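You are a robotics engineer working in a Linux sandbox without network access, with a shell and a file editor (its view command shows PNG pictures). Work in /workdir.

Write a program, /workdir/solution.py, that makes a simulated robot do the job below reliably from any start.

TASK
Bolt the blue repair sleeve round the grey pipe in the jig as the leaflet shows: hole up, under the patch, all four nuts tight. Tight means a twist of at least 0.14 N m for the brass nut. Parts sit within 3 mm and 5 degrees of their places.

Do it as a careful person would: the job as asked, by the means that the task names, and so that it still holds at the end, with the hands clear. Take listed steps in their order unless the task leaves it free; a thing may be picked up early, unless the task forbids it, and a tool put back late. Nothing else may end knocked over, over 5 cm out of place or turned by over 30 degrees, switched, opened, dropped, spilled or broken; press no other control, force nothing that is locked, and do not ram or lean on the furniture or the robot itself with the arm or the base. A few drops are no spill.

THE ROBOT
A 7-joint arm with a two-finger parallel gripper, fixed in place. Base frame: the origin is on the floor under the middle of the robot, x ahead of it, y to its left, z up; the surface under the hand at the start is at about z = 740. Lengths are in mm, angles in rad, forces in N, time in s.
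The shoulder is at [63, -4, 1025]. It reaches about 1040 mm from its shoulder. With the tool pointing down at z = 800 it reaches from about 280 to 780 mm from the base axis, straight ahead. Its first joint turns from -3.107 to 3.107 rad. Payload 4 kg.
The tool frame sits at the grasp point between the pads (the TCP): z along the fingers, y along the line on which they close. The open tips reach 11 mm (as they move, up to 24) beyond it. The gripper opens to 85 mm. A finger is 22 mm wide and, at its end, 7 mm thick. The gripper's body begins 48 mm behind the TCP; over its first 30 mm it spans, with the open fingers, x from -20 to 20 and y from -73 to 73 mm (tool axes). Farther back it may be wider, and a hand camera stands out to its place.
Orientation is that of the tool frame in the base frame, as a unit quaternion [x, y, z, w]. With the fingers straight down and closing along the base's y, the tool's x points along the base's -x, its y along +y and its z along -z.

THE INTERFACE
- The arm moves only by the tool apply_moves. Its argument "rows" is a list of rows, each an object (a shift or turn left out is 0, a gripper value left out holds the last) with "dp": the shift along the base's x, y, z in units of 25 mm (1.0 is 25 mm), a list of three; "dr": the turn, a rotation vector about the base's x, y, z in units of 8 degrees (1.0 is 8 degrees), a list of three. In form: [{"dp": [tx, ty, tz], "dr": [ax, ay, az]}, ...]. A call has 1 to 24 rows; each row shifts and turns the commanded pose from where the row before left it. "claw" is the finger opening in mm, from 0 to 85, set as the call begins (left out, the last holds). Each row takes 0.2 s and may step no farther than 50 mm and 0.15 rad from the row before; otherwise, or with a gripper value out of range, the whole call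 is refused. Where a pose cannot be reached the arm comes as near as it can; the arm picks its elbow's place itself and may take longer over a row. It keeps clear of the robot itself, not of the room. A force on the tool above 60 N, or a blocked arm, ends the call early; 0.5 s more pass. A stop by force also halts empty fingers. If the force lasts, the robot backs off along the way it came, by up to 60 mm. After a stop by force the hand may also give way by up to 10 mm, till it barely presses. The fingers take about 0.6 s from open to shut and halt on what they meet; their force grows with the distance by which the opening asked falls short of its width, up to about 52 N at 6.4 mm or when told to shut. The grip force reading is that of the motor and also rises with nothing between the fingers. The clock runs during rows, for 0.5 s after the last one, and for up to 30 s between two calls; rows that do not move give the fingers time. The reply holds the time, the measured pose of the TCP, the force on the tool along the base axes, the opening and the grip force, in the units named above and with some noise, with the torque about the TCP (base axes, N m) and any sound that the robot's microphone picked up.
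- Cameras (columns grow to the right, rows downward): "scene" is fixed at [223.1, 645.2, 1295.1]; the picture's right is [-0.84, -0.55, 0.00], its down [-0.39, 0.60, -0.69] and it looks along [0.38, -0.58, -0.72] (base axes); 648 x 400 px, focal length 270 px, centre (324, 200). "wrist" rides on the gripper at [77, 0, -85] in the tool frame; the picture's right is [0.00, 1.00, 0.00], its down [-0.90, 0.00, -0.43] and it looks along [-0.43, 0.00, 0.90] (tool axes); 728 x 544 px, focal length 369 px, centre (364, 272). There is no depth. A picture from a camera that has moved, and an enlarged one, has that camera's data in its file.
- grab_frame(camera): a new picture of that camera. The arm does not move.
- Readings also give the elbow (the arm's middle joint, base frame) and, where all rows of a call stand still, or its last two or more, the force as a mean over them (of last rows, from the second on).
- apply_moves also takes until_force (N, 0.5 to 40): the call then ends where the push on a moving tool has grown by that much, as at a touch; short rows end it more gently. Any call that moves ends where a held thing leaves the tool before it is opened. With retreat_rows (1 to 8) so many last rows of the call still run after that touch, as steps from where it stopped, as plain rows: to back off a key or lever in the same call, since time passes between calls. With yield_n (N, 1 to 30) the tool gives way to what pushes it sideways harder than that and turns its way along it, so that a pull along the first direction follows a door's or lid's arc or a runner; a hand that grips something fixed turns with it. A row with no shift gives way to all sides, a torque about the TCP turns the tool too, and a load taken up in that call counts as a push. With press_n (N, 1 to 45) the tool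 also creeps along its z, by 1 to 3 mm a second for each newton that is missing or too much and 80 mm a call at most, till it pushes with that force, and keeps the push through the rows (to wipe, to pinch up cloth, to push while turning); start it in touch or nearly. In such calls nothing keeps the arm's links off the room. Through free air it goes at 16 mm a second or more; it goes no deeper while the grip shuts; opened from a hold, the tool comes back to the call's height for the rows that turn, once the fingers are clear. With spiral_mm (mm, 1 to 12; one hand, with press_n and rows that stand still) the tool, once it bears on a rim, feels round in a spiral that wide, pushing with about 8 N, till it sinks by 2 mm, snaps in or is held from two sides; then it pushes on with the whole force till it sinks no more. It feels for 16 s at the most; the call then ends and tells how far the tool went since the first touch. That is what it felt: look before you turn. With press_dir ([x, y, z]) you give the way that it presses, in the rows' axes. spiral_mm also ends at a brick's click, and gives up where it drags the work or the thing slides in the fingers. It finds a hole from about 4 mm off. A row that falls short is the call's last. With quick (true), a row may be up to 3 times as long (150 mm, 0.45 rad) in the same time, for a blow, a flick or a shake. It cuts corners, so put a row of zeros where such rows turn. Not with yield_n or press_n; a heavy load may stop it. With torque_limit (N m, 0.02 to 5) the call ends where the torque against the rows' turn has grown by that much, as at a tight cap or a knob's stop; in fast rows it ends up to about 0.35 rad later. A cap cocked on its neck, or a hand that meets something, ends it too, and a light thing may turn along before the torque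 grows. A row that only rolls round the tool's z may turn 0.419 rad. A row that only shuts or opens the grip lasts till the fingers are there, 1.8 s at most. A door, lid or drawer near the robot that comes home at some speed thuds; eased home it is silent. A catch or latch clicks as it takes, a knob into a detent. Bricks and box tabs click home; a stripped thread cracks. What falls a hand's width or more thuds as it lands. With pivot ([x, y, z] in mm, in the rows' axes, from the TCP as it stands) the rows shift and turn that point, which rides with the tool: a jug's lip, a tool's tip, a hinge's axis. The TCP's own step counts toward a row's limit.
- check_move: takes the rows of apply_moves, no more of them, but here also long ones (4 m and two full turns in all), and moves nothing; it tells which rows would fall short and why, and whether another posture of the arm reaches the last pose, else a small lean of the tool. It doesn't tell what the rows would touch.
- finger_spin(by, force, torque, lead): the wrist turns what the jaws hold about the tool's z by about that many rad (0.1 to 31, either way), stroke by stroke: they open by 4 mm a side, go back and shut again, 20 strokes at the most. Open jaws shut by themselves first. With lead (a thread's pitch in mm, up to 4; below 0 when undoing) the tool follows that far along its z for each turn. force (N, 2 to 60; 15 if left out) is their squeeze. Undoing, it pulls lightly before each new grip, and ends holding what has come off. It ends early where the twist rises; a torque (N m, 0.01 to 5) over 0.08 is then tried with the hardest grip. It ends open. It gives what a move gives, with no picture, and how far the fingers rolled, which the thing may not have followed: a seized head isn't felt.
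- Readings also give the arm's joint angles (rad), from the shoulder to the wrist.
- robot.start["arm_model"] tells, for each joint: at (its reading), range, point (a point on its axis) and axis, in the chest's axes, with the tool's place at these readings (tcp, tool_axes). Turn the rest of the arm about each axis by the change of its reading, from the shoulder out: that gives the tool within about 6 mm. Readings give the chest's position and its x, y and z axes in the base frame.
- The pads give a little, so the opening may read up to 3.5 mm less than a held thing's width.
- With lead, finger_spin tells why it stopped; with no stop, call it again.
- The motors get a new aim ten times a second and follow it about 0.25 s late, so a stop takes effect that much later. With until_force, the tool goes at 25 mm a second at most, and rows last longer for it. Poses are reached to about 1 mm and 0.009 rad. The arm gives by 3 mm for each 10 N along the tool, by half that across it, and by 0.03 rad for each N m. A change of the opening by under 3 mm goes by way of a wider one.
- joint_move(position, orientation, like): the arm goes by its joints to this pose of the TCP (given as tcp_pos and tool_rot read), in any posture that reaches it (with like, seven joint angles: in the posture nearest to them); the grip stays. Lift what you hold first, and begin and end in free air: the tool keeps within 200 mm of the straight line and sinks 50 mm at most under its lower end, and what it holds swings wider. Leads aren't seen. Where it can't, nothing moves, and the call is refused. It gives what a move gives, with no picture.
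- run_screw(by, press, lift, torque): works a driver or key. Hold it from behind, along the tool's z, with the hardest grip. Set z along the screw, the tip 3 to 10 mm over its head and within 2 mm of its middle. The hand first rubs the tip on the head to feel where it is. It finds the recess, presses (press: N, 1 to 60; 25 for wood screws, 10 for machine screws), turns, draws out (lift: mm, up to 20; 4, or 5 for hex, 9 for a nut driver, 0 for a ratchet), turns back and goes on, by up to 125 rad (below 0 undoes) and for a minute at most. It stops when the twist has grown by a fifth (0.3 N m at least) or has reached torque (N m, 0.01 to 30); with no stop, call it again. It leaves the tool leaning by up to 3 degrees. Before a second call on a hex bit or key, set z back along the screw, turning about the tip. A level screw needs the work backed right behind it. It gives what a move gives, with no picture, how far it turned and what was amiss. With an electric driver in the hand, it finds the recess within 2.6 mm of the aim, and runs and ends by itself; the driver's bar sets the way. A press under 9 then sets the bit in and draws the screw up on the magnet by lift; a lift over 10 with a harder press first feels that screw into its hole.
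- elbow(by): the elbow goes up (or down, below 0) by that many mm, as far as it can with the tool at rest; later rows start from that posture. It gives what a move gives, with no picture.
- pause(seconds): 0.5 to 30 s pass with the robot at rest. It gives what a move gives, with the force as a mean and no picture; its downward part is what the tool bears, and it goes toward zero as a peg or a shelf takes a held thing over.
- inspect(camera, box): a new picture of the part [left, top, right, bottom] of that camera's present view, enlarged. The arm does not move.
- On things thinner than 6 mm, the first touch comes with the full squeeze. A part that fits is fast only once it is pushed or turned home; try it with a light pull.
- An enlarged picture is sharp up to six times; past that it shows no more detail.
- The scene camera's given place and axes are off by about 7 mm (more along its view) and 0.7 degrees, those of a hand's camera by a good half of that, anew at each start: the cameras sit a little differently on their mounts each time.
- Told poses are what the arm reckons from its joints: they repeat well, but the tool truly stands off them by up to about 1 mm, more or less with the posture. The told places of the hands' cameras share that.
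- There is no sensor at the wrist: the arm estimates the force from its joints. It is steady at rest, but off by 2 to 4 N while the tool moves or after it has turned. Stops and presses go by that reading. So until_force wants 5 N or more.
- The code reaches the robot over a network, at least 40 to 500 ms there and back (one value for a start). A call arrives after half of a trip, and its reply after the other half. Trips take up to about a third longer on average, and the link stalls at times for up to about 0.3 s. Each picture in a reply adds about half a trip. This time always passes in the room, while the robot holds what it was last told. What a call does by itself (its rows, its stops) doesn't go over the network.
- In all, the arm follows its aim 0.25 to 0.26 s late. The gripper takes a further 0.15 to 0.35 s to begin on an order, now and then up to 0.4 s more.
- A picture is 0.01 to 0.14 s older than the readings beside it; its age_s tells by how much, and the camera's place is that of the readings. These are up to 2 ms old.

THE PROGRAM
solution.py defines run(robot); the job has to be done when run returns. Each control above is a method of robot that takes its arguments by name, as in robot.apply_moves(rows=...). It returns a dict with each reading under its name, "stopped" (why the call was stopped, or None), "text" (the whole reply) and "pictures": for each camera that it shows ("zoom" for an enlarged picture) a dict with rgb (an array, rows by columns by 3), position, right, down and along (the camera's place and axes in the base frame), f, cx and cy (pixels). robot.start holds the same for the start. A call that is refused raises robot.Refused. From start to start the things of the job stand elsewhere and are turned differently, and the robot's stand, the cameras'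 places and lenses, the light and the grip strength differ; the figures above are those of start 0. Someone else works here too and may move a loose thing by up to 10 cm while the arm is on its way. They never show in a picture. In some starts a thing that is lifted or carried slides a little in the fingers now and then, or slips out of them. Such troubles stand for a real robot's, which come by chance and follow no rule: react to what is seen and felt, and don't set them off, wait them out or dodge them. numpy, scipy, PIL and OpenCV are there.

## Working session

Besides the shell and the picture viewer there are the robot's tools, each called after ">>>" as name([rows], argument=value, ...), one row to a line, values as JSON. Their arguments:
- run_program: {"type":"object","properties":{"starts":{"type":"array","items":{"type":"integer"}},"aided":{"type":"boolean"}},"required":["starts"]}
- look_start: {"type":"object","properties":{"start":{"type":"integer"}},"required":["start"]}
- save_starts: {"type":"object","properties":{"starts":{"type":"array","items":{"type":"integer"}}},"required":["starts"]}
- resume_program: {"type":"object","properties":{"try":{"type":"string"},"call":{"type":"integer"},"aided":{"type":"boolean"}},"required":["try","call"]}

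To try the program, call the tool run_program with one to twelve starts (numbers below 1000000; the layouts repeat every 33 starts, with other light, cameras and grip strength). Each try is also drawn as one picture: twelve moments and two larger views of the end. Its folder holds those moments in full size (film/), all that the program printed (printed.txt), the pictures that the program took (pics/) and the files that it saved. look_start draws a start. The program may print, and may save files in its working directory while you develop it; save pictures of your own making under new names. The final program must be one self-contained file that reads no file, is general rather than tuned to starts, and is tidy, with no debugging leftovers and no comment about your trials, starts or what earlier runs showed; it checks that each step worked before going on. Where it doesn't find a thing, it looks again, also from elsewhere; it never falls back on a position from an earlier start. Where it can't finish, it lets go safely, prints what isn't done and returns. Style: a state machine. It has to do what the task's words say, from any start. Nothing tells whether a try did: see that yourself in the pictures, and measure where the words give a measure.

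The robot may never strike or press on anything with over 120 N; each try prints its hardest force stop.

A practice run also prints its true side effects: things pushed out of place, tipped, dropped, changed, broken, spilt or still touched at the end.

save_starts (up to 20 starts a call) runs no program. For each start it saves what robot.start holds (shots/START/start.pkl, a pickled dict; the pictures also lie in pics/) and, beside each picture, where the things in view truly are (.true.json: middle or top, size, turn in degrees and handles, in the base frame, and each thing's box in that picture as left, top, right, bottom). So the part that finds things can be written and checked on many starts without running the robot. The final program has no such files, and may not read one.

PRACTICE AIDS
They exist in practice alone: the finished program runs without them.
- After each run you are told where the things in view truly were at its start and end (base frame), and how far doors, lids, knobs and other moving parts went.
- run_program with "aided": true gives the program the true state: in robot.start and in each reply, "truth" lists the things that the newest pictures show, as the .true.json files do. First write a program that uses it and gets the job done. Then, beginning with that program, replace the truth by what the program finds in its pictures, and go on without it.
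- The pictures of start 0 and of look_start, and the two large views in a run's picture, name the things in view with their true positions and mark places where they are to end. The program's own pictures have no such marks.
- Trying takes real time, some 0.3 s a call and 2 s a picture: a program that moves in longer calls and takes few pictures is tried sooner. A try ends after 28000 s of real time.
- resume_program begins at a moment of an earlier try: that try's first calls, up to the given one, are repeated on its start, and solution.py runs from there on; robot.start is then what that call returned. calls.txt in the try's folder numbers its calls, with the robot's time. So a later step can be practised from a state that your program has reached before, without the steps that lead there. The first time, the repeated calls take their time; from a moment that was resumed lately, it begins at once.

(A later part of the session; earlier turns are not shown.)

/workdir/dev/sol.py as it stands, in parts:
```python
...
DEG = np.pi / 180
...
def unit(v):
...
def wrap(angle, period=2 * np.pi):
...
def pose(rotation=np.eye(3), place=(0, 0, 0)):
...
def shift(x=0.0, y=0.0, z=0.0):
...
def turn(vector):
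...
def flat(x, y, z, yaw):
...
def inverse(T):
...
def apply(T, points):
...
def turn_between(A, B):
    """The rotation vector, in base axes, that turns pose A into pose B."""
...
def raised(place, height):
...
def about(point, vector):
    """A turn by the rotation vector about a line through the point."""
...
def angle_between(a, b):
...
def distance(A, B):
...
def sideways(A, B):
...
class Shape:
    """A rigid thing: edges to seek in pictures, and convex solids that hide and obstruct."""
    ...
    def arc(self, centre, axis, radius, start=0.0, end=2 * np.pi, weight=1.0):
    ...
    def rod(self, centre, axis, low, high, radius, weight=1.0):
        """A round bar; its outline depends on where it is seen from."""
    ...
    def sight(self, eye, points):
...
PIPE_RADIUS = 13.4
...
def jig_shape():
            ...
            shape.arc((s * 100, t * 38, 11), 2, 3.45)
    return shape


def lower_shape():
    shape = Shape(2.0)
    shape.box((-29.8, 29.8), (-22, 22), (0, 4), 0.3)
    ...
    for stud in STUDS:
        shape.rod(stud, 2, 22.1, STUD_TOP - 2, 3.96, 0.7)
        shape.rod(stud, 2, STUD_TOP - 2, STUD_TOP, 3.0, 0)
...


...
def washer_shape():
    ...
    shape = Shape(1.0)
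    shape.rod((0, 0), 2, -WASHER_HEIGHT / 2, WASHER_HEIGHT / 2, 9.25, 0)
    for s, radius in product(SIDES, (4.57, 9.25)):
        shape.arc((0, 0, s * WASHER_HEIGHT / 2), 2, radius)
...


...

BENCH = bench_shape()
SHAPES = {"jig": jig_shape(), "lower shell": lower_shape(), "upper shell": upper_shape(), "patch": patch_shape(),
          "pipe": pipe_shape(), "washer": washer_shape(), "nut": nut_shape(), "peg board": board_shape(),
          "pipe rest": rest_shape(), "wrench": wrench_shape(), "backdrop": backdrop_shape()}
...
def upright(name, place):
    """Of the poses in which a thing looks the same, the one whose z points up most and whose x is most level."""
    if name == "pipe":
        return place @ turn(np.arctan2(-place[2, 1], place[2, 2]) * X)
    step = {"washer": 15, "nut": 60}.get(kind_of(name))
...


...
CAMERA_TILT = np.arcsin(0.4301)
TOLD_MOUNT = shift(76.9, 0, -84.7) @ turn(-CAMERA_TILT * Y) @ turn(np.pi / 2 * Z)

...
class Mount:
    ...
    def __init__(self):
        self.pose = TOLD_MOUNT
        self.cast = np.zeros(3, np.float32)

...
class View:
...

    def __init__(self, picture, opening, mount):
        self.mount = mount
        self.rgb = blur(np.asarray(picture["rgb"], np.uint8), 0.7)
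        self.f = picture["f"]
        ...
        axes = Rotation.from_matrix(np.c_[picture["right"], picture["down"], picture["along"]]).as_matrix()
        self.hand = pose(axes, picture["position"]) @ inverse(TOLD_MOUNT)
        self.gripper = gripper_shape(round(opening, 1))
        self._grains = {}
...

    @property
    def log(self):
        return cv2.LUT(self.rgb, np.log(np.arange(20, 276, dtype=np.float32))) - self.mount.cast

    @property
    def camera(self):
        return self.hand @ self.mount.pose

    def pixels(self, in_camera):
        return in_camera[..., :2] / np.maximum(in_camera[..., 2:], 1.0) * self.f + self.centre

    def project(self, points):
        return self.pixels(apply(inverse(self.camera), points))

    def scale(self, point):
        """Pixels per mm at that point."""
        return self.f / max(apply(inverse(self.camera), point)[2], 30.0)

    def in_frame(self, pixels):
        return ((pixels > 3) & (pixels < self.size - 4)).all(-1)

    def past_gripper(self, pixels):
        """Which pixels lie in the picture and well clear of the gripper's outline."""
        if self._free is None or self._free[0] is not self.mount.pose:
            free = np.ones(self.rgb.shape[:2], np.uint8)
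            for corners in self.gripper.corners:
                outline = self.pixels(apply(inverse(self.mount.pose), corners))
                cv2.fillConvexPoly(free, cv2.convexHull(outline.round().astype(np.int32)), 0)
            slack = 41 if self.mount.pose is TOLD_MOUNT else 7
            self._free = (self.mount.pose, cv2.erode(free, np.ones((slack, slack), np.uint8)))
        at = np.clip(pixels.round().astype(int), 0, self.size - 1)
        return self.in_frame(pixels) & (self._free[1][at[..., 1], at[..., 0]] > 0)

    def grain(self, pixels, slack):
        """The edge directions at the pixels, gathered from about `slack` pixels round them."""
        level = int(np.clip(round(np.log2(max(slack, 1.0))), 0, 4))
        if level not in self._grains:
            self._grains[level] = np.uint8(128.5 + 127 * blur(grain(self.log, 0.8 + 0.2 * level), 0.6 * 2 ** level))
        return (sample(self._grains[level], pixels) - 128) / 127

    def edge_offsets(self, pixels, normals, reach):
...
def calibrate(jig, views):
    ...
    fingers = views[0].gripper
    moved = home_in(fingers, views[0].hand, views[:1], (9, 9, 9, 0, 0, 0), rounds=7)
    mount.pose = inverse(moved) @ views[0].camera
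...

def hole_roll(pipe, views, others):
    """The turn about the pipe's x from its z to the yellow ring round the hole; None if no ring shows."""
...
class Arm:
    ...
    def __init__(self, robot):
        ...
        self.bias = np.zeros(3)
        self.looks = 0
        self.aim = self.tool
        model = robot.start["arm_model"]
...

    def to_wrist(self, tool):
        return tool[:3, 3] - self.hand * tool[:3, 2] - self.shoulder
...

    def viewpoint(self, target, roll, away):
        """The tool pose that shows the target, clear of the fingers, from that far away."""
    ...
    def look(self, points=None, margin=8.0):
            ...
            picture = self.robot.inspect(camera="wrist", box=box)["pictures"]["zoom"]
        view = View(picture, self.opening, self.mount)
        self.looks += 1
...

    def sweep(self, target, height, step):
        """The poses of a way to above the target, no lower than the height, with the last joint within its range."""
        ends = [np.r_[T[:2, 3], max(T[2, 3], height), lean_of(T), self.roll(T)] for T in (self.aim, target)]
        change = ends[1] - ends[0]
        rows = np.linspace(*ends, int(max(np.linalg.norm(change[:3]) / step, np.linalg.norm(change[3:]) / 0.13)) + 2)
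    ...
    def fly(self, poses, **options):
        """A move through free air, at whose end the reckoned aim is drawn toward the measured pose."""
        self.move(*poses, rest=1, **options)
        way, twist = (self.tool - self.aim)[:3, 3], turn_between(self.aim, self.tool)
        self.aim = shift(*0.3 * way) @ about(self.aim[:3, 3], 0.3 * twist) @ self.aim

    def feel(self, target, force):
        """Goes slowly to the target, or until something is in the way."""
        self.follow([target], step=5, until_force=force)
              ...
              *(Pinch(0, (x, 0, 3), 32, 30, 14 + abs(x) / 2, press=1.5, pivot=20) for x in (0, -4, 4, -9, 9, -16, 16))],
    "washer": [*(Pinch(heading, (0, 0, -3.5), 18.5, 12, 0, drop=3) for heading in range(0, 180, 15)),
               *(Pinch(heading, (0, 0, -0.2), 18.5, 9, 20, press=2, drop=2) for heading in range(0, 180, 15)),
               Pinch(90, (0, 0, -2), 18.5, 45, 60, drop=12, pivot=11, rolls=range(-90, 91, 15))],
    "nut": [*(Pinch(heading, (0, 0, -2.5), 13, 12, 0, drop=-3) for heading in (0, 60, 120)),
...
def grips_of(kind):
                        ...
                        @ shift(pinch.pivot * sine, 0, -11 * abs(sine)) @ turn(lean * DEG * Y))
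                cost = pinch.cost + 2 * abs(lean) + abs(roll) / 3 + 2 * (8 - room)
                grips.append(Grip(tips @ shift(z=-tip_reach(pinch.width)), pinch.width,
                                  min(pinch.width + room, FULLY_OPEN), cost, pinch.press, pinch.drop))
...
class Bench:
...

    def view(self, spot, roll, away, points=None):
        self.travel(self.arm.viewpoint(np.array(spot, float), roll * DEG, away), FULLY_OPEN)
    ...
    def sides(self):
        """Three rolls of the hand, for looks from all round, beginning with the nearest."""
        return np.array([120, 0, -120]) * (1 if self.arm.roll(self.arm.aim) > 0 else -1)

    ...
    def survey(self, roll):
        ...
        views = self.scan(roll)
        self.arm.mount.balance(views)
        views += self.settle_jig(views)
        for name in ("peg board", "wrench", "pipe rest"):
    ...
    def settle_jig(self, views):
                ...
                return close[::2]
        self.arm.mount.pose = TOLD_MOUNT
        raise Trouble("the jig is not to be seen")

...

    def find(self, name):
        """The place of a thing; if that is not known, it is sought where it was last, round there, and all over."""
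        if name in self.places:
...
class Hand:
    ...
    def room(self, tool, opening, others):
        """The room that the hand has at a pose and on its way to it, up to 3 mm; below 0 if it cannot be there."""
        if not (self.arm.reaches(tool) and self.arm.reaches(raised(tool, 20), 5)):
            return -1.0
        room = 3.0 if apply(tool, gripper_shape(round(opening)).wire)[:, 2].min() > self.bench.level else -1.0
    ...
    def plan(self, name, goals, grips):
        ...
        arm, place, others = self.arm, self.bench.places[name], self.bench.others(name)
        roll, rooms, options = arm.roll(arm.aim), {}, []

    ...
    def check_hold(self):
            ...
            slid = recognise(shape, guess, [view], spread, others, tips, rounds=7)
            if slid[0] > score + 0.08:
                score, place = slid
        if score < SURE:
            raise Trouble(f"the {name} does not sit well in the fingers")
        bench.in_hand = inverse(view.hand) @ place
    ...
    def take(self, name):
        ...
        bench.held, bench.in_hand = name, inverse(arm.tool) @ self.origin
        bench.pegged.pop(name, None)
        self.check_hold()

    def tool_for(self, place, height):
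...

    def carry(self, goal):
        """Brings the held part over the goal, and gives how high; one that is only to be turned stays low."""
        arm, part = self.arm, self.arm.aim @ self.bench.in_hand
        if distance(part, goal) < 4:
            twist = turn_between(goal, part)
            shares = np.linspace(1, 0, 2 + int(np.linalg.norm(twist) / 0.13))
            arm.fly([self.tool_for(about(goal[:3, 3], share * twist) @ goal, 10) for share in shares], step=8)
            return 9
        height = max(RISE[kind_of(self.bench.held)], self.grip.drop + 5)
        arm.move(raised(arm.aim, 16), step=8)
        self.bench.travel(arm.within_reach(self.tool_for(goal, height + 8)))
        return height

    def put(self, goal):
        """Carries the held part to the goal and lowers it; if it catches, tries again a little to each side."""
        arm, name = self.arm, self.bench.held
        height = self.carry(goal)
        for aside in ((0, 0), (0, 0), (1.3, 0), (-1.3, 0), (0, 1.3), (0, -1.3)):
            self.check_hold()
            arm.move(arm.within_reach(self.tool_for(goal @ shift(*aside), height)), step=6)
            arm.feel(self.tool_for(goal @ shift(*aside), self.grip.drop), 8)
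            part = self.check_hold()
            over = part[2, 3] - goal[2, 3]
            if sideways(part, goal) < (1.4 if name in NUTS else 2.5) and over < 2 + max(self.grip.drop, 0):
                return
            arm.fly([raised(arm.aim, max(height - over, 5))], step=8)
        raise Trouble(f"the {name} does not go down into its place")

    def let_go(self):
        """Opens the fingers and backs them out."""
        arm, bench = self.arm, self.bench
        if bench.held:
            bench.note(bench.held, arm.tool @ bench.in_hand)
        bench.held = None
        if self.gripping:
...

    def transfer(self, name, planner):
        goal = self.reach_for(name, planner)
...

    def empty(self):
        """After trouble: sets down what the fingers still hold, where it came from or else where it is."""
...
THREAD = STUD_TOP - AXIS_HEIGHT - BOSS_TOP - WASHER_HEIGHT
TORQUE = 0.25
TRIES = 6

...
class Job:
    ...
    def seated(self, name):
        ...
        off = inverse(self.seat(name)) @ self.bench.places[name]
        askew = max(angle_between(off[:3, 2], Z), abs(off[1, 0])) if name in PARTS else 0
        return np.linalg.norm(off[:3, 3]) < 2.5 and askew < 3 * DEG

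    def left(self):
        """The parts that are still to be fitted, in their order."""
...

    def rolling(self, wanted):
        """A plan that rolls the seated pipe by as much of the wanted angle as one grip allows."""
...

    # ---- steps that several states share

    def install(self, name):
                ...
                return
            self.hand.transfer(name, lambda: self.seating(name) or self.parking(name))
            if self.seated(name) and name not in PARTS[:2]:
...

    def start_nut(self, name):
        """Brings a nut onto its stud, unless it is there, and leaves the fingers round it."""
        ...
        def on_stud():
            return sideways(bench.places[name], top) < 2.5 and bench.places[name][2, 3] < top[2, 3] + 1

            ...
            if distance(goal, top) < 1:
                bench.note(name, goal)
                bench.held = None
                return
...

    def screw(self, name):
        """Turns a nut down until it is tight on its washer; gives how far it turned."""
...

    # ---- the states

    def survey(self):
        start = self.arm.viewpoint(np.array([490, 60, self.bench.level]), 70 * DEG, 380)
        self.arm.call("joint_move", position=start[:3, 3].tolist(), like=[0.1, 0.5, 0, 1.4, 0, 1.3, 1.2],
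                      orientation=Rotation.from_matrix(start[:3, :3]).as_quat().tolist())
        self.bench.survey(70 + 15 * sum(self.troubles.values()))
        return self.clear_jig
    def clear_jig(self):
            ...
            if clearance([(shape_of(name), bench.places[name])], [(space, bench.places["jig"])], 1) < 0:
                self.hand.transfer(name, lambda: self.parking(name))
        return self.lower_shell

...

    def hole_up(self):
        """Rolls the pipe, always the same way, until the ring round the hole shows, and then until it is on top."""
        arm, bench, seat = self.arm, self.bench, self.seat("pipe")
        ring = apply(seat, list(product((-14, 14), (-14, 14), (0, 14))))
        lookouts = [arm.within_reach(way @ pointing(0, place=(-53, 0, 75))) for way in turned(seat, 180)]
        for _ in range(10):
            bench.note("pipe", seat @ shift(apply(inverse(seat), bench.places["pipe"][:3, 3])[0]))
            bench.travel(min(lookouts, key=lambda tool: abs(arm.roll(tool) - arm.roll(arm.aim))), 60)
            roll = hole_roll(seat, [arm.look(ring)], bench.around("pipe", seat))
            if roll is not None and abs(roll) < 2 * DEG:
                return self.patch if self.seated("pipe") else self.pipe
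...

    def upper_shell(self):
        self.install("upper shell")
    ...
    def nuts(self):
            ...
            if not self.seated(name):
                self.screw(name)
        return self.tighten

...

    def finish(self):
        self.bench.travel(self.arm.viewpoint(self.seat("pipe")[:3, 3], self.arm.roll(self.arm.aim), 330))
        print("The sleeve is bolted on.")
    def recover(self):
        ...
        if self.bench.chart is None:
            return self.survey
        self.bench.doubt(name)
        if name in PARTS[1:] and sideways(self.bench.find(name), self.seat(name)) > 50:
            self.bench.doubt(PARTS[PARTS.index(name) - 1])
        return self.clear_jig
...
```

View /workdir/pics/m.png

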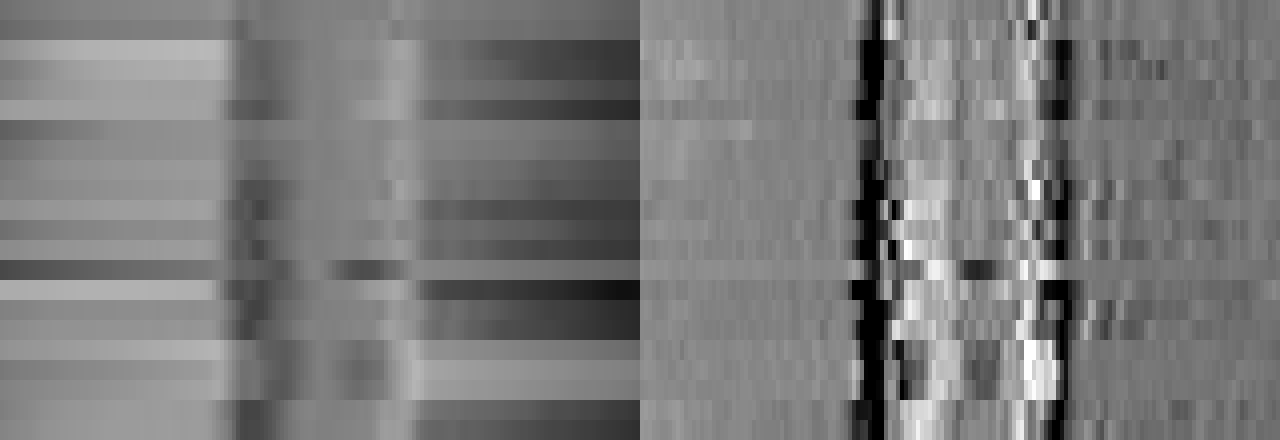

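```bash
cd /workdir/dev && python3 - <<'E'
from tools import *
P=np.load('/tmp/seam.npy'); a=np.arange(-39.75,40,.5)
def est(p):
    st=np.sqrt(np.abs(p-cv2.medianBlur(np.float32(p[:,None]),5)[:,0]*0-np.median(p)))
    k=np.abs(np.arange(-20,20.1,.5)); on=ramp(np.abs(k-11.25),2,0.5); off=ramp(k,13.5,15)
    return a[20:-20][np.convolve(st,on/on.sum()-off/off.sum(),'same')[20:-20].argmax()]
print(np.array([est(p) for p in P]))
class R_: pass
r=Run('010_start34'); o=R_(); o.start=pickle.load(open('/workdir/shots/1/start.pkl','rb')); arm=Arm(o)
def wj(self,tool):
    way=self.to_wrist(tool); span=np.linalg.norm(way); hinge=unit(np.cross(Z,way))
    bend=np.arccos(min((span**2+self.forearm**2-self.upper_arm**2)/(2*span*self.forearm),1))
    f=unit(apply(turn(bend*hinge),way))
    return Rotation.from_matrix(np.array([np.cross(hinge,f),hinge,f])@tool[:3,:3]).as_euler('ZYZ')
k=0
for d in ('010_start34','010_start36','010_start48'):
  for f,kw,c in Run(d).calls:
    if 'joint angles' in c and abs(c['joint angles'][2])<0.04:
        T=pose(Rotation.from_quat(c['tool_rot']).as_matrix(),c['tcp_pos'])
        if np.linalg.norm(lean_of(T))>.1 or k<4: k+=1; print(np.array(c['joint angles'][2:]),wj(arm,T),round(arm.roll(T),2))
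E
```

```text
[ 0.75  0.25  0.75  0.75  0.75  0.25  0.25  0.25  0.75  0.75  0.25  0.75  0.25 -0.25 -0.25  1.25  0.75  0.25  0.25  0.25  0.75  0.75]
[ 0.    1.47  0.    1.07 -2.11] [ 0.    1.07 -1.03] -2.11
[ 0.01  1.59 -0.02  0.83 -0.37] [ 0.    0.82 -2.76] -0.38
[ 0.01  1.54 -0.01  0.96 -0.37] [ 0.    0.96 -2.76] -0.38
[-0.04  1.27  0.04  1.04 -0.21] [-0.01  1.04 -2.95] -0.18
```

```bash
cd /workdir && cp -r src /tmp/src_v2 && cat > /tmp/ed.py <<'E'
def edit(f,*pairs):
    p='/workdir/src/'+f; s=open(p).read()
    for a,b in zip(pairs[::2],pairs[1::2]):
        if isinstance(a,tuple):
            i=s.index(a[0]); j=s.index(a[1],i) if a[1] else len(s); s=s[:i]+b+s[j:]
        else:
            assert s.count(a)==1,(s.count(a),a); s=s.replace(a,b)
    open(p,'w').write(s)
E
cp /tmp/ed.py dev/ed.py; cd dev; python3 - <<'E'
from ed import edit
edit('b_parts.py',
'''def lower_shape():
''','''def add_stud(shape, centre):
    shape.rod(centre, 2, 22.1, STUD_TOP - 2, 3.96, 0.7)
    shape.rod(centre, 2, STUD_TOP - 2, STUD_TOP, 3.0, 0)
    shape.arc((*centre, STUD_TOP), 2, 3.0)
    return shape


def lower_shape():
''',
('''        shape.rod(stud, 2, 22.1, STUD_TOP - 2''','    return shape'),'''        add_stud(shape, stud)
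''',
'WASHER_HEIGHT / 2, 9.25, 0)','WASHER_HEIGHT / 2, 9.35, 0)','(4.57, 9.25)','(4.6, 9.35)',
'BENCH = bench_shape()\n','BENCH = bench_shape()\nSTUD = add_stud(Shape(1.0), (0, 0))\n',
('''    if name == "pipe":
        return place @''','    step ='),'''    roll = np.arctan2(-place[2, 1], place[2, 2])
    if name == "pipe" or name == "patch" and abs(roll) < 12 * DEG:
        return place @ turn(roll * X)
''',
'TOLD_MOUNT =','NOMINAL_MOUNT =')
edit('c_vision.py',
'''        self.pose = TOLD_MOUNT
''','''        self.told = self.pose = NOMINAL_MOUNT
''',
'def __init__(self, picture, opening, mount):\n        self.mount = mount\n','def __init__(self, picture, told_tool, opening, mount):\n        self.mount = mount\n',
'''        self.hand = pose(axes, picture["position"]) @ inverse(TOLD_MOUNT)
''','''        self.told_camera, self.told_tool = pose(axes, picture["position"]), told_tool
''',
'''    @property
    def camera(self):
''','''    @property
    def hand(self):
        return self.told_camera @ inverse(self.mount.told)

    @property
    def camera(self):
''',
'self.mount.pose is TOLD_MOUNT','self.mount.pose is self.mount.told',
'home_in(fingers, views[0].hand, views[:1], (9, 9, 9, 0, 0, 0), rounds=7)','home_in(fingers, views[0].hand, views[:1], (10, 10, 20, 0, 0, 0), frame=views[0].camera, rounds=10)',
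('def hole_roll(',None),'''def unrolled(pipe, view, others, xs, rolls):
    """The log picture of the pipe's wall laid flat, a row for each roll, and how well each point of it is seen."""
    x, roll = np.meshgrid(xs, rolls)
    outward = np.dstack([0 * x, -np.sin(roll), np.cos(roll)])
    points = apply(pipe, x[..., None] * X + PIPE_RADIUS * outward)
    eye, pixels = view.camera[:3, 3], view.project(points)
    weight = ramp(np.sum(unit(eye - points) * (outward @ pipe[:3, :3].T), 2), 0.35, 0.45) * view.past_gripper(pixels)
    for shape, place in others:
        weight *= shape.sight(apply(inverse(place), eye), apply(inverse(place), points.mean(1)))[:, None] == 1
    return sample(view.log, pixels), weight


def hole_roll(pipe, view, others):
    """The turn about the pipe's x from its z to the yellow ring round the hole; None if no ring shows."""
    step = 0.2
    rolls = np.linspace(-np.pi, np.pi, round(2 * np.pi * PIPE_RADIUS / step), endpoint=False)
    log, weight = unrolled(pipe, view, others, np.arange(-80, 81) * step, rolls)
    yellow = log[..., :2].mean(2) - log[..., 2]
    image = weight * ramp(yellow - np.percentile(yellow, 20, axis=1, keepdims=True), 0.1, 0.35)
    around, along = np.mgrid[-70:71, -60:61] * step
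    off_ring = np.abs(np.hypot(PIPE_RADIUS * np.sin(around / PIPE_RADIUS), along) - RING_RADIUS)
    on, beside = ramp(off_ring, 1.0, 0.2), ramp(np.abs(off_ring - 2.2), 1.0, 0.2)
    image = np.pad(image, ((70, 70), (0, 0)), mode="wrap")
    match = cv2.filter2D(image, -1, on / on.sum() - beside / beside.sum())[70:-70, 60:-60].max(1)
    return rolls[match.argmax()] if match.max() > 0.15 else None


def seam_roll(pipe, view, others):
    """The same for the seam, a strip that runs through the hole and all along the pipe, if it is near the top."""
    rolls = np.arange(-50, 50.1, 0.5) * DEG
    log, _ = unrolled(pipe, view, others, np.arange(-14, 14, 0.25), rolls)
    slopes = np.median(np.gradient(log.mean(2), axis=0), axis=1)
    off_middle = np.abs(np.arange(-20, 20.1, 0.5))
    on, beside = ramp(np.abs(off_middle - 11.25), 2, 0.5), ramp(off_middle, 13.5, 15)
    match = np.convolve(np.abs(slopes - np.median(slopes)) ** 0.5, on / on.sum() - beside / beside.sum(), "valid")
    return rolls[40 + match.argmax()] if match.max() > 0.015 else None
''')
edit('d_arm.py',
"        self.looks = 0\n","",
('    def to_wrist(self','    def viewpoint('),'''    @property
    def joints(self):
        return self.reading["joint angles"]

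    def register(self, views):
        """Learns, from views in two headings, how the camera's told poses go with the tool's."""
        slopes = np.vstack([np.c_[np.eye(3), view.told_tool[:3, :3]] for view in views])
        offsets = np.concatenate([(view.hand - view.told_tool)[:3, 3] for view in views])
        in_room, on_tool = np.linalg.lstsq(slopes, offsets, rcond=0.2)[0].reshape(2, 3)
        self.bias, self.aim = self.bias + in_room, shift(*in_room) @ self.aim
        self.mount.told = self.mount.pose = shift(*on_tool) @ self.mount.told

    def to_wrist(self, tool):
        return tool[:3, 3] - self.hand * tool[:3, 2] - self.shoulder

    def wrist(self, tool):
        """The angles of the last three joints at a pose, with the elbow up."""
        way = self.to_wrist(tool)
        span, hinge = np.linalg.norm(way), unit(np.cross(Z, way))
        bend = np.arccos(min((span ** 2 + self.forearm ** 2 - self.upper_arm ** 2) / (2 * span * self.forearm), 1))
        forearm = unit(apply(turn(bend * hinge), way))
        axes = np.array([np.cross(hinge, forearm), hinge, forearm]) @ tool[:3, :3]
        return np.arctan2(axes[1, 2], axes[0, 2]), np.arccos(axes[2, 2]), np.arctan2(axes[2, 1], axes[2, 0])

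    def roll(self, tool=None):
        """The angle of the last joint at a pose, or at the present one."""
        if tool is None:
            return self.joints[6] + wrap(self.roll(self.aim) - self.joints[6])
        return self.wrist(tool)[2]

    def spans(self, tool, spare=8.0):
        return np.linalg.norm(self.to_wrist(tool)) < self.upper_arm + self.forearm - spare

    def reaches(self, tool):
        """Whether the arm gets there with some way to spare, and with its wrist so bent that it cannot flip over."""
        way, (twist, bend, roll) = self.to_wrist(tool), self.wrist(tool)
        return (self.spans(tool) and self.spans(raised(tool, 20), 5) and np.hypot(*way[:2]) > 250
                and abs(twist) < 1.3 and 0.35 < bend < 1.95 and abs(roll) < 162 * DEG)

    def within_reach(self, tool, pivot=None):
        """The pose, leant toward the robot about the pivot as far as it takes to reach it."""
        pivot = tool[:3, 3] if pivot is None else pivot
        axis = unit(np.cross(pivot - self.shoulder, Z))
        leant = (about(pivot, lean * DEG * axis) @ tool for lean in range(50))
        return next(filter(self.spans, leant), tool)

''',
('        view = View(picture, self.opening','    def sweep('),'''        return View(picture, self.tool, self.opening, self.mount)

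''',
'''        ends = [np.r_[T[:2, 3], max(T[2, 3], height), lean_of(T), self.roll(T)] for T in (self.aim, target)]
''','''        ends = [np.r_[T[:2, 3], max(T[2, 3], height), lean_of(T), roll]
                for T, roll in ((self.aim, self.roll()), (target, self.roll(target)))]
''',
'''        self.move(*poses, rest=1, **options)
        way,''','''        self.move(*poses, rest=1, **options)
        if abs(self.joints[2]) > 0.5:
            aim = self.aim
            self.call("elbow", by=200)
            self.move(aim, rest=1)
        way,''',
'"""A move through free air, at whose end the reckoned aim is drawn toward the measured pose."""','"""A move through free air; at its end the elbow is up, and the aim is drawn toward the measured pose."""')
edit('e_grips.py',
'''                cost = pinch.cost + 2 * abs(lean) + abs(roll) / 3 + 2 * (8 - room)
''','''                end_unseen = apply(inverse(tips), SHAPES[kind].wire)[:, 0].max() > 85
                cost = pinch.cost + 2 * abs(lean) + abs(roll) / 3 + 2 * (8 - room) + 6 * end_unseen
''',
'(0, 0, -3.5), 18.5','(0, 0, -3.5), 18.7','(0, 0, -0.2), 18.5','(0, 0, -0.2), 18.7','(0, 0, -2), 18.5','(0, 0, -2), 18.7')
edit('f_bench.py',
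'self.arm.roll(self.arm.aim) > 0','self.arm.roll() > 0',
'''    def view(self, spot''','''    def home(self):
        """Goes up, and then by the joints to the usual posture, over the near corner of the bench."""
        arm = self.arm
        start = arm.viewpoint(np.array([490, 60, self.level]), 70 * DEG, 380)
        arm.follow([raised(arm.aim, max(start[2, 3] - arm.aim[2, 3], 0))])
        arm.call("joint_move", position=start[:3, 3].tolist(), like=[0.1, 0.5, 0, 1.4, 0, 1.3, 1.2],
                 orientation=Rotation.from_matrix(start[:3, :3]).as_quat().tolist())

    def view(self, spot''',
'''        self.arm.mount.balance(views)
''','''        self.arm.register(views)
        self.arm.mount.balance(views)
''',
'''        self.arm.mount.pose = TOLD_MOUNT
''','',
'''    def find(self, name):
''','''    def onto_stud(self, goal):
        """A goal on a stud, shifted to where that stud shows from here: the sleeve has play in its pocket."""
        stud = shift(*goal[:2, 3], self.level + PLATE_TOP)
        view = self.arm.look(apply(stud, [STUD_TOP * Z]))
        others = self.around(self.held, goal) + [(shape_of(self.held), view.hand @ self.in_hand)]
        score, place = recognise(STUD, stud, [view], (2.5, 2.5, 0, 0, 0, 0), others, solid=False)
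        return shift(*(place - stud)[:2, 3]) @ goal if score > SURE else goal

    def find(self, name):
''')
edit('g_hand.py',
'''        if not (self.arm.reaches(tool) and self.arm.reaches(raised(tool, 20), 5)):
''','''        if not self.arm.reaches(tool):
''',
'arm.roll(arm.aim), {}, []','arm.roll(), {}, []',
'''            if slid[0] > score + 0.08:
''','''            if min(slid[0], agreement(shape, [place, slid[1]], [view], others)[1]) > score + 0.08:
''',
'        if score < SURE:\n','        if score < (LIKELY + SURE) / 2:\n',
'''        bench.pegged.pop(name, None)
        self.check_hold()
''','''        bench.pegged.pop(name, None)
''',
('    def carry(self','    def let_go('),'''    def carry(self, goal):
        """Brings the held part well over the goal, and gives the height from which it is to be lowered with care."""
        height = max(RISE[kind_of(self.bench.held)], self.grip.drop + 5)
        self.arm.move(raised(self.arm.aim, 16), step=8)
        self.bench.travel(self.arm.within_reach(self.tool_for(goal, height + 16)))
        return height

    def put(self, goal):
        """Carries the held part to the goal and lowers it; if it catches, tries again a little to each side."""
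        arm, bench, name = self.arm, self.bench, self.bench.held
        self.check_hold()
        height = self.carry(goal)
        if name not in PARTS and sideways(goal, bench.places["jig"]) < 40:
            goal = bench.onto_stud(goal)
        for aside in ((0, 0), (0, 0), (1.3, 0), (-1.3, 0), (0, 1.3), (0, -1.3)):
            self.check_hold()
            arm.move(arm.within_reach(self.tool_for(goal @ shift(*aside), height)), step=6)
            arm.feel(self.tool_for(goal @ shift(*aside), self.grip.drop), 8)
            part = self.check_hold()
            over = part[2, 3] - goal[2, 3]
            if sideways(part, goal) < (1.4 if name in NUTS else 2.5) and over < 2 + max(self.grip.drop, 0):
                return
            arm.fly([raised(arm.aim, max(height - over, 5))], step=8)
        raise Trouble(f"the {name} does not go down into its place")

    def twist(self, goal):
        """Turns the held part where it lies; for a long turn it is lifted a little."""
        twist = turn_between(goal, self.arm.aim @ self.bench.in_hand)
        angle = np.linalg.norm(twist)
        stages = [about(goal[:3, 3], share * twist) @ goal for share in np.linspace(1, 0, 3 + int(angle / 0.13))]
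        self.arm.move(*(self.tool_for(stage, 8 * ramp(angle, 12 * DEG, 30 * DEG)) for stage in stages), step=8)
        self.arm.feel(self.tool_for(goal, 0), 8)

''',
('    def transfer(','    def empty('),'''    def transfer(self, name, planner, mover):
        goal = self.reach_for(name, planner)
        self.take(name)
        mover(goal)
        self.release(goal)

''')
edit('h_job.py',
'TORQUE = 0.25\n','SNUG, TIGHT = 0.06, 0.25\n',
('''        askew = max(''','    def left('),'''        if name not in PARTS:
            return np.linalg.norm(off[:2, 3]) < 5 and abs(off[2, 3]) < 2.2
        return np.linalg.norm(off[:3, 3]) < 2.5 and max(angle_between(off[:3, 2], Z), abs(off[1, 0])) < 3.5 * DEG

''',
('    def rolling(','    # ---- steps that'),'''    def rolling(self, seat, wanted):
        """A plan that rolls the seated pipe by as much of the wanted angle as one grip allows."""
        ends = [grip for grip in grips_of("pipe") if abs(grip.hold[0, 2]) < 0.01
                and grip.hold[0, 3] * grip.hold[0, 0] < -40]
        for step in np.unique(np.minimum(abs(wanted), np.arange(80, 0, -10) * DEG))[::-1] * np.sign(wanted):
            grips = [grip._replace(cost=grip.cost + 10 * angle_between((turn(step * X) @ grip.hold)[:3, 2], -Z))
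                     for grip in ends]
            plan = self.hand.plan("pipe", lambda grip: [seat @ turn(step * X)], grips)
            if plan:
                return plan
        return None

    def spinning(self, name, places):
        """A plan that holds a nut as squarely as it can at one of the places."""
        grips = [grip for grip in grips_of("nut") if grip.drop < 0 and angle_between(grip.hold[:3, 2], -Z) < 7 * DEG]
        return self.hand.plan(name, lambda grip: places, [grip._replace(cost=5 * grip.cost) for grip in grips])

''',
('''            self.hand.transfer(name, lambda: self.seating(name)''','    def start_nut'),'''            self.hand.transfer(name, lambda: self.seating(name) or self.parking(name), self.hand.put)
        raise Trouble(f"the {name} is not in its seat")

    def turn_up(self, mark, along):
        """Rolls the pipe, always the same way, until a mark that far along it shows, and then until it is on top."""
        def lookout(seat):
            return arm.within_reach(seat @ pointing(0, place=(-53, 0, 75)))

        arm, bench = self.arm, self.bench
        seat = min(turned(self.seat("pipe"), 180), key=lambda seat: abs(arm.roll(lookout(seat))))
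        others = bench.around("pipe", seat)
        for _ in range(14):
            bench.travel(lookout(seat), 60)
            if not bench.confirm("pipe", seat, leeway(SHAPES["pipe"], 3)):
                raise Trouble("the pipe is not in its seat")
            view = arm.look(apply(seat @ shift(along), list(product((-14, 14), (-14, 14), (0, 14)))))
            pipe = fit(SHAPES["pipe"], bench.places["pipe"], [view], (0, 1, 0.1, 0, 0, 0.005), others)[1]
            roll = mark(pipe @ shift(along), view, others)
            if roll is not None and abs(roll) < 2.5 * DEG and distance(pipe, seat) < 2:
                return
            wanted = -np.pi * np.sign(seat[1, 0]) if roll is None else -roll
            self.hand.transfer("pipe", lambda: self.rolling(seat, wanted), self.hand.twist)
        raise Trouble("the hole does not come up")

''',
'sideways(bench.places[name], top) < 2.5','sideways(bench.places[name], top) < 4',
'''                bench.note(name, goal)
''','''                bench.note(name, self.arm.tool @ bench.in_hand)
''',
('    def screw(','    # ---- the states'),'''    def screw(self, name, torque):
        """Turns a nut down onto its washer, until it takes that torque."""
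        self.start_nut(name)
        arm, bench = self.arm, self.bench
        for _ in range(6):
            reply = arm.call("finger_spin", by=31, force=20, lead=PITCH, torque=torque)
            height = max(bench.places[name][2, 3] - PITCH * reply["fingers rolled"] / (2 * np.pi), self.seat(name)[2, 3])
            tips = apply(arm.tool, tip_reach(self.hand.grip.width) * Z)
            if not bench.confirm(name, flat(*tips[:2], height, heading_of(arm.tool)), (3, 3, 3, 0, 0, 0.5)):
                raise Trouble(f"the {name} is not on its stud")
            if "twist" in (reply["stopped"] or ""):
                if not self.seated(name):
                    raise Trouble(f"the {name} binds above its washer")
                self.hand.let_go()
                return
            arm.move(shift(*(bench.places[name][:3, 3] - 2.5 * Z - tips)) @ arm.aim)
        raise Trouble(f"the {name} does not come tight")

''',
('''        start = self.arm.viewpoint(np.array([490''','        self.bench.survey('),'''        self.bench.home()
''',
'lambda: self.parking(name))\n        return self.lower_shell','lambda: self.parking(name), self.hand.put)\n        return self.lower_shell',
('    def hole_up(','    def upper_shell'),'''    def hole_up(self):
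        self.turn_up(hole_roll, 0)
        return self.patch

    def patch(self):
        self.install("patch")
        self.bench.confirm("lower shell", self.bench.places["lower shell"], leeway(SHAPES["lower shell"], 1))
        return self.upper_shell

''',
('''                self.screw(name)
''','    def finish'),'''                self.screw(name, SNUG)
        return self.true_up

    def true_up(self):
        """The pipe rolls a little as the nuts are turned; its seam tells how far the hidden hole is from the top."""
        self.turn_up(lambda *picture: seam_roll(*picture) or 0.0, -55)
        return self.tighten if self.untried else self.finish

    def tighten(self):
        """Tightens the nuts, crosswise."""
        while self.untried:
            self.screw(self.untried[0], TIGHT)
            self.untried.pop(0)
        return self.true_up

''',
'self.arm.roll(self.arm.aim), 330','self.arm.roll(), 330',
'''            return self.survey
''','''            return self.survey
        if self.arm.joints[5] < 0:
            self.bench.home()
''')
E
grep -n "solid=False\|TOLD_MOUNT" ../src/*.py *.py | grep -v "^sol.py" | cut -c1-120
```

```text
../src/f_bench.py:162:        score, place = recognise(STUD, stud, [view], (2.5, 2.5, 0, 0, 0, 0), others, solid=False)
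hooks2.py:54:    e=inverse(TOLD_MOUNT)@views[0].mount.pose; log(f'CAL {ps(o)} {agreement(SHAPES["jig"],[o],views)[0]:.2f
t_cal.py:4:    r=Run(f'008_start{s}'); z=[i for i in r.idx if r.calls[i-1][0]=='inspect'][:3]; r.mount.pose=TOLD_MOUNT
t_cal.py:8:        J=calibrate(J,vs); e=r.mount.pose-TOLD_MOUNT
t_det.py:9:    e=inverse(TOLD_MOUNT)@m.pose
x1.py:16:    J=calibrate(J,vs); log('cal',J[:3,3],(inverse(TOLD_MOUNT)@arm.mount.pose)[:3,3])
x1.py:22:        J=calibrate(J,cv+vs[1:3]); e=inverse(TOLD_MOUNT)@arm.mount.pose; log('cal',J[:3,3],yaw_of(J)/DEG,e[:3,3
```

```bash
cd /workdir && ls && ls src dev && wc -l src/*.py && cat build.sh
```

```text
L.sh
build.sh
dev
mont.py
pics
runs
shots
solution.py
src
start0
tru.py
dev:
base0.py
bias.py
data.py
ed.py
geo.py
hooks.py
hooks2.py
jt.py
m_all.py
m_fin.py
m_jig.py
o1.txt
o2.txt
sc.py
short.py
show.py
sol.py
t1.py
t2.py
t_all.py
t_cal.py
t_det.py
t_pipe.py
t_plan.py
t_roll.py
t_seam.py
tools.py
x1.py
x2.py
x3.py

src:
a_geometry.py
b_parts.py
c_vision.py
d_arm.py
e_grips.py
f_bench.py
g_hand.py
h_job.py
  215 src/a_geometry.py
  238 src/b_parts.py
  473 src/c_vision.py
  163 src/d_arm.py
   46 src/e_grips.py
  206 src/f_bench.py
  185 src/g_hand.py
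  269 src/h_job.py
 1795 total
#!/bin/bash
# build.sh [dev files...]: dev/sol.py is always the plain concatenation; solution.py gets the dev files appended
cd /workdir; cat src/[a-z]_*.py > dev/sol.py; cat dev/sol.py "$@" > solution.py; python3 -c "import ast;ast.parse(open('solution.py').read())"
```

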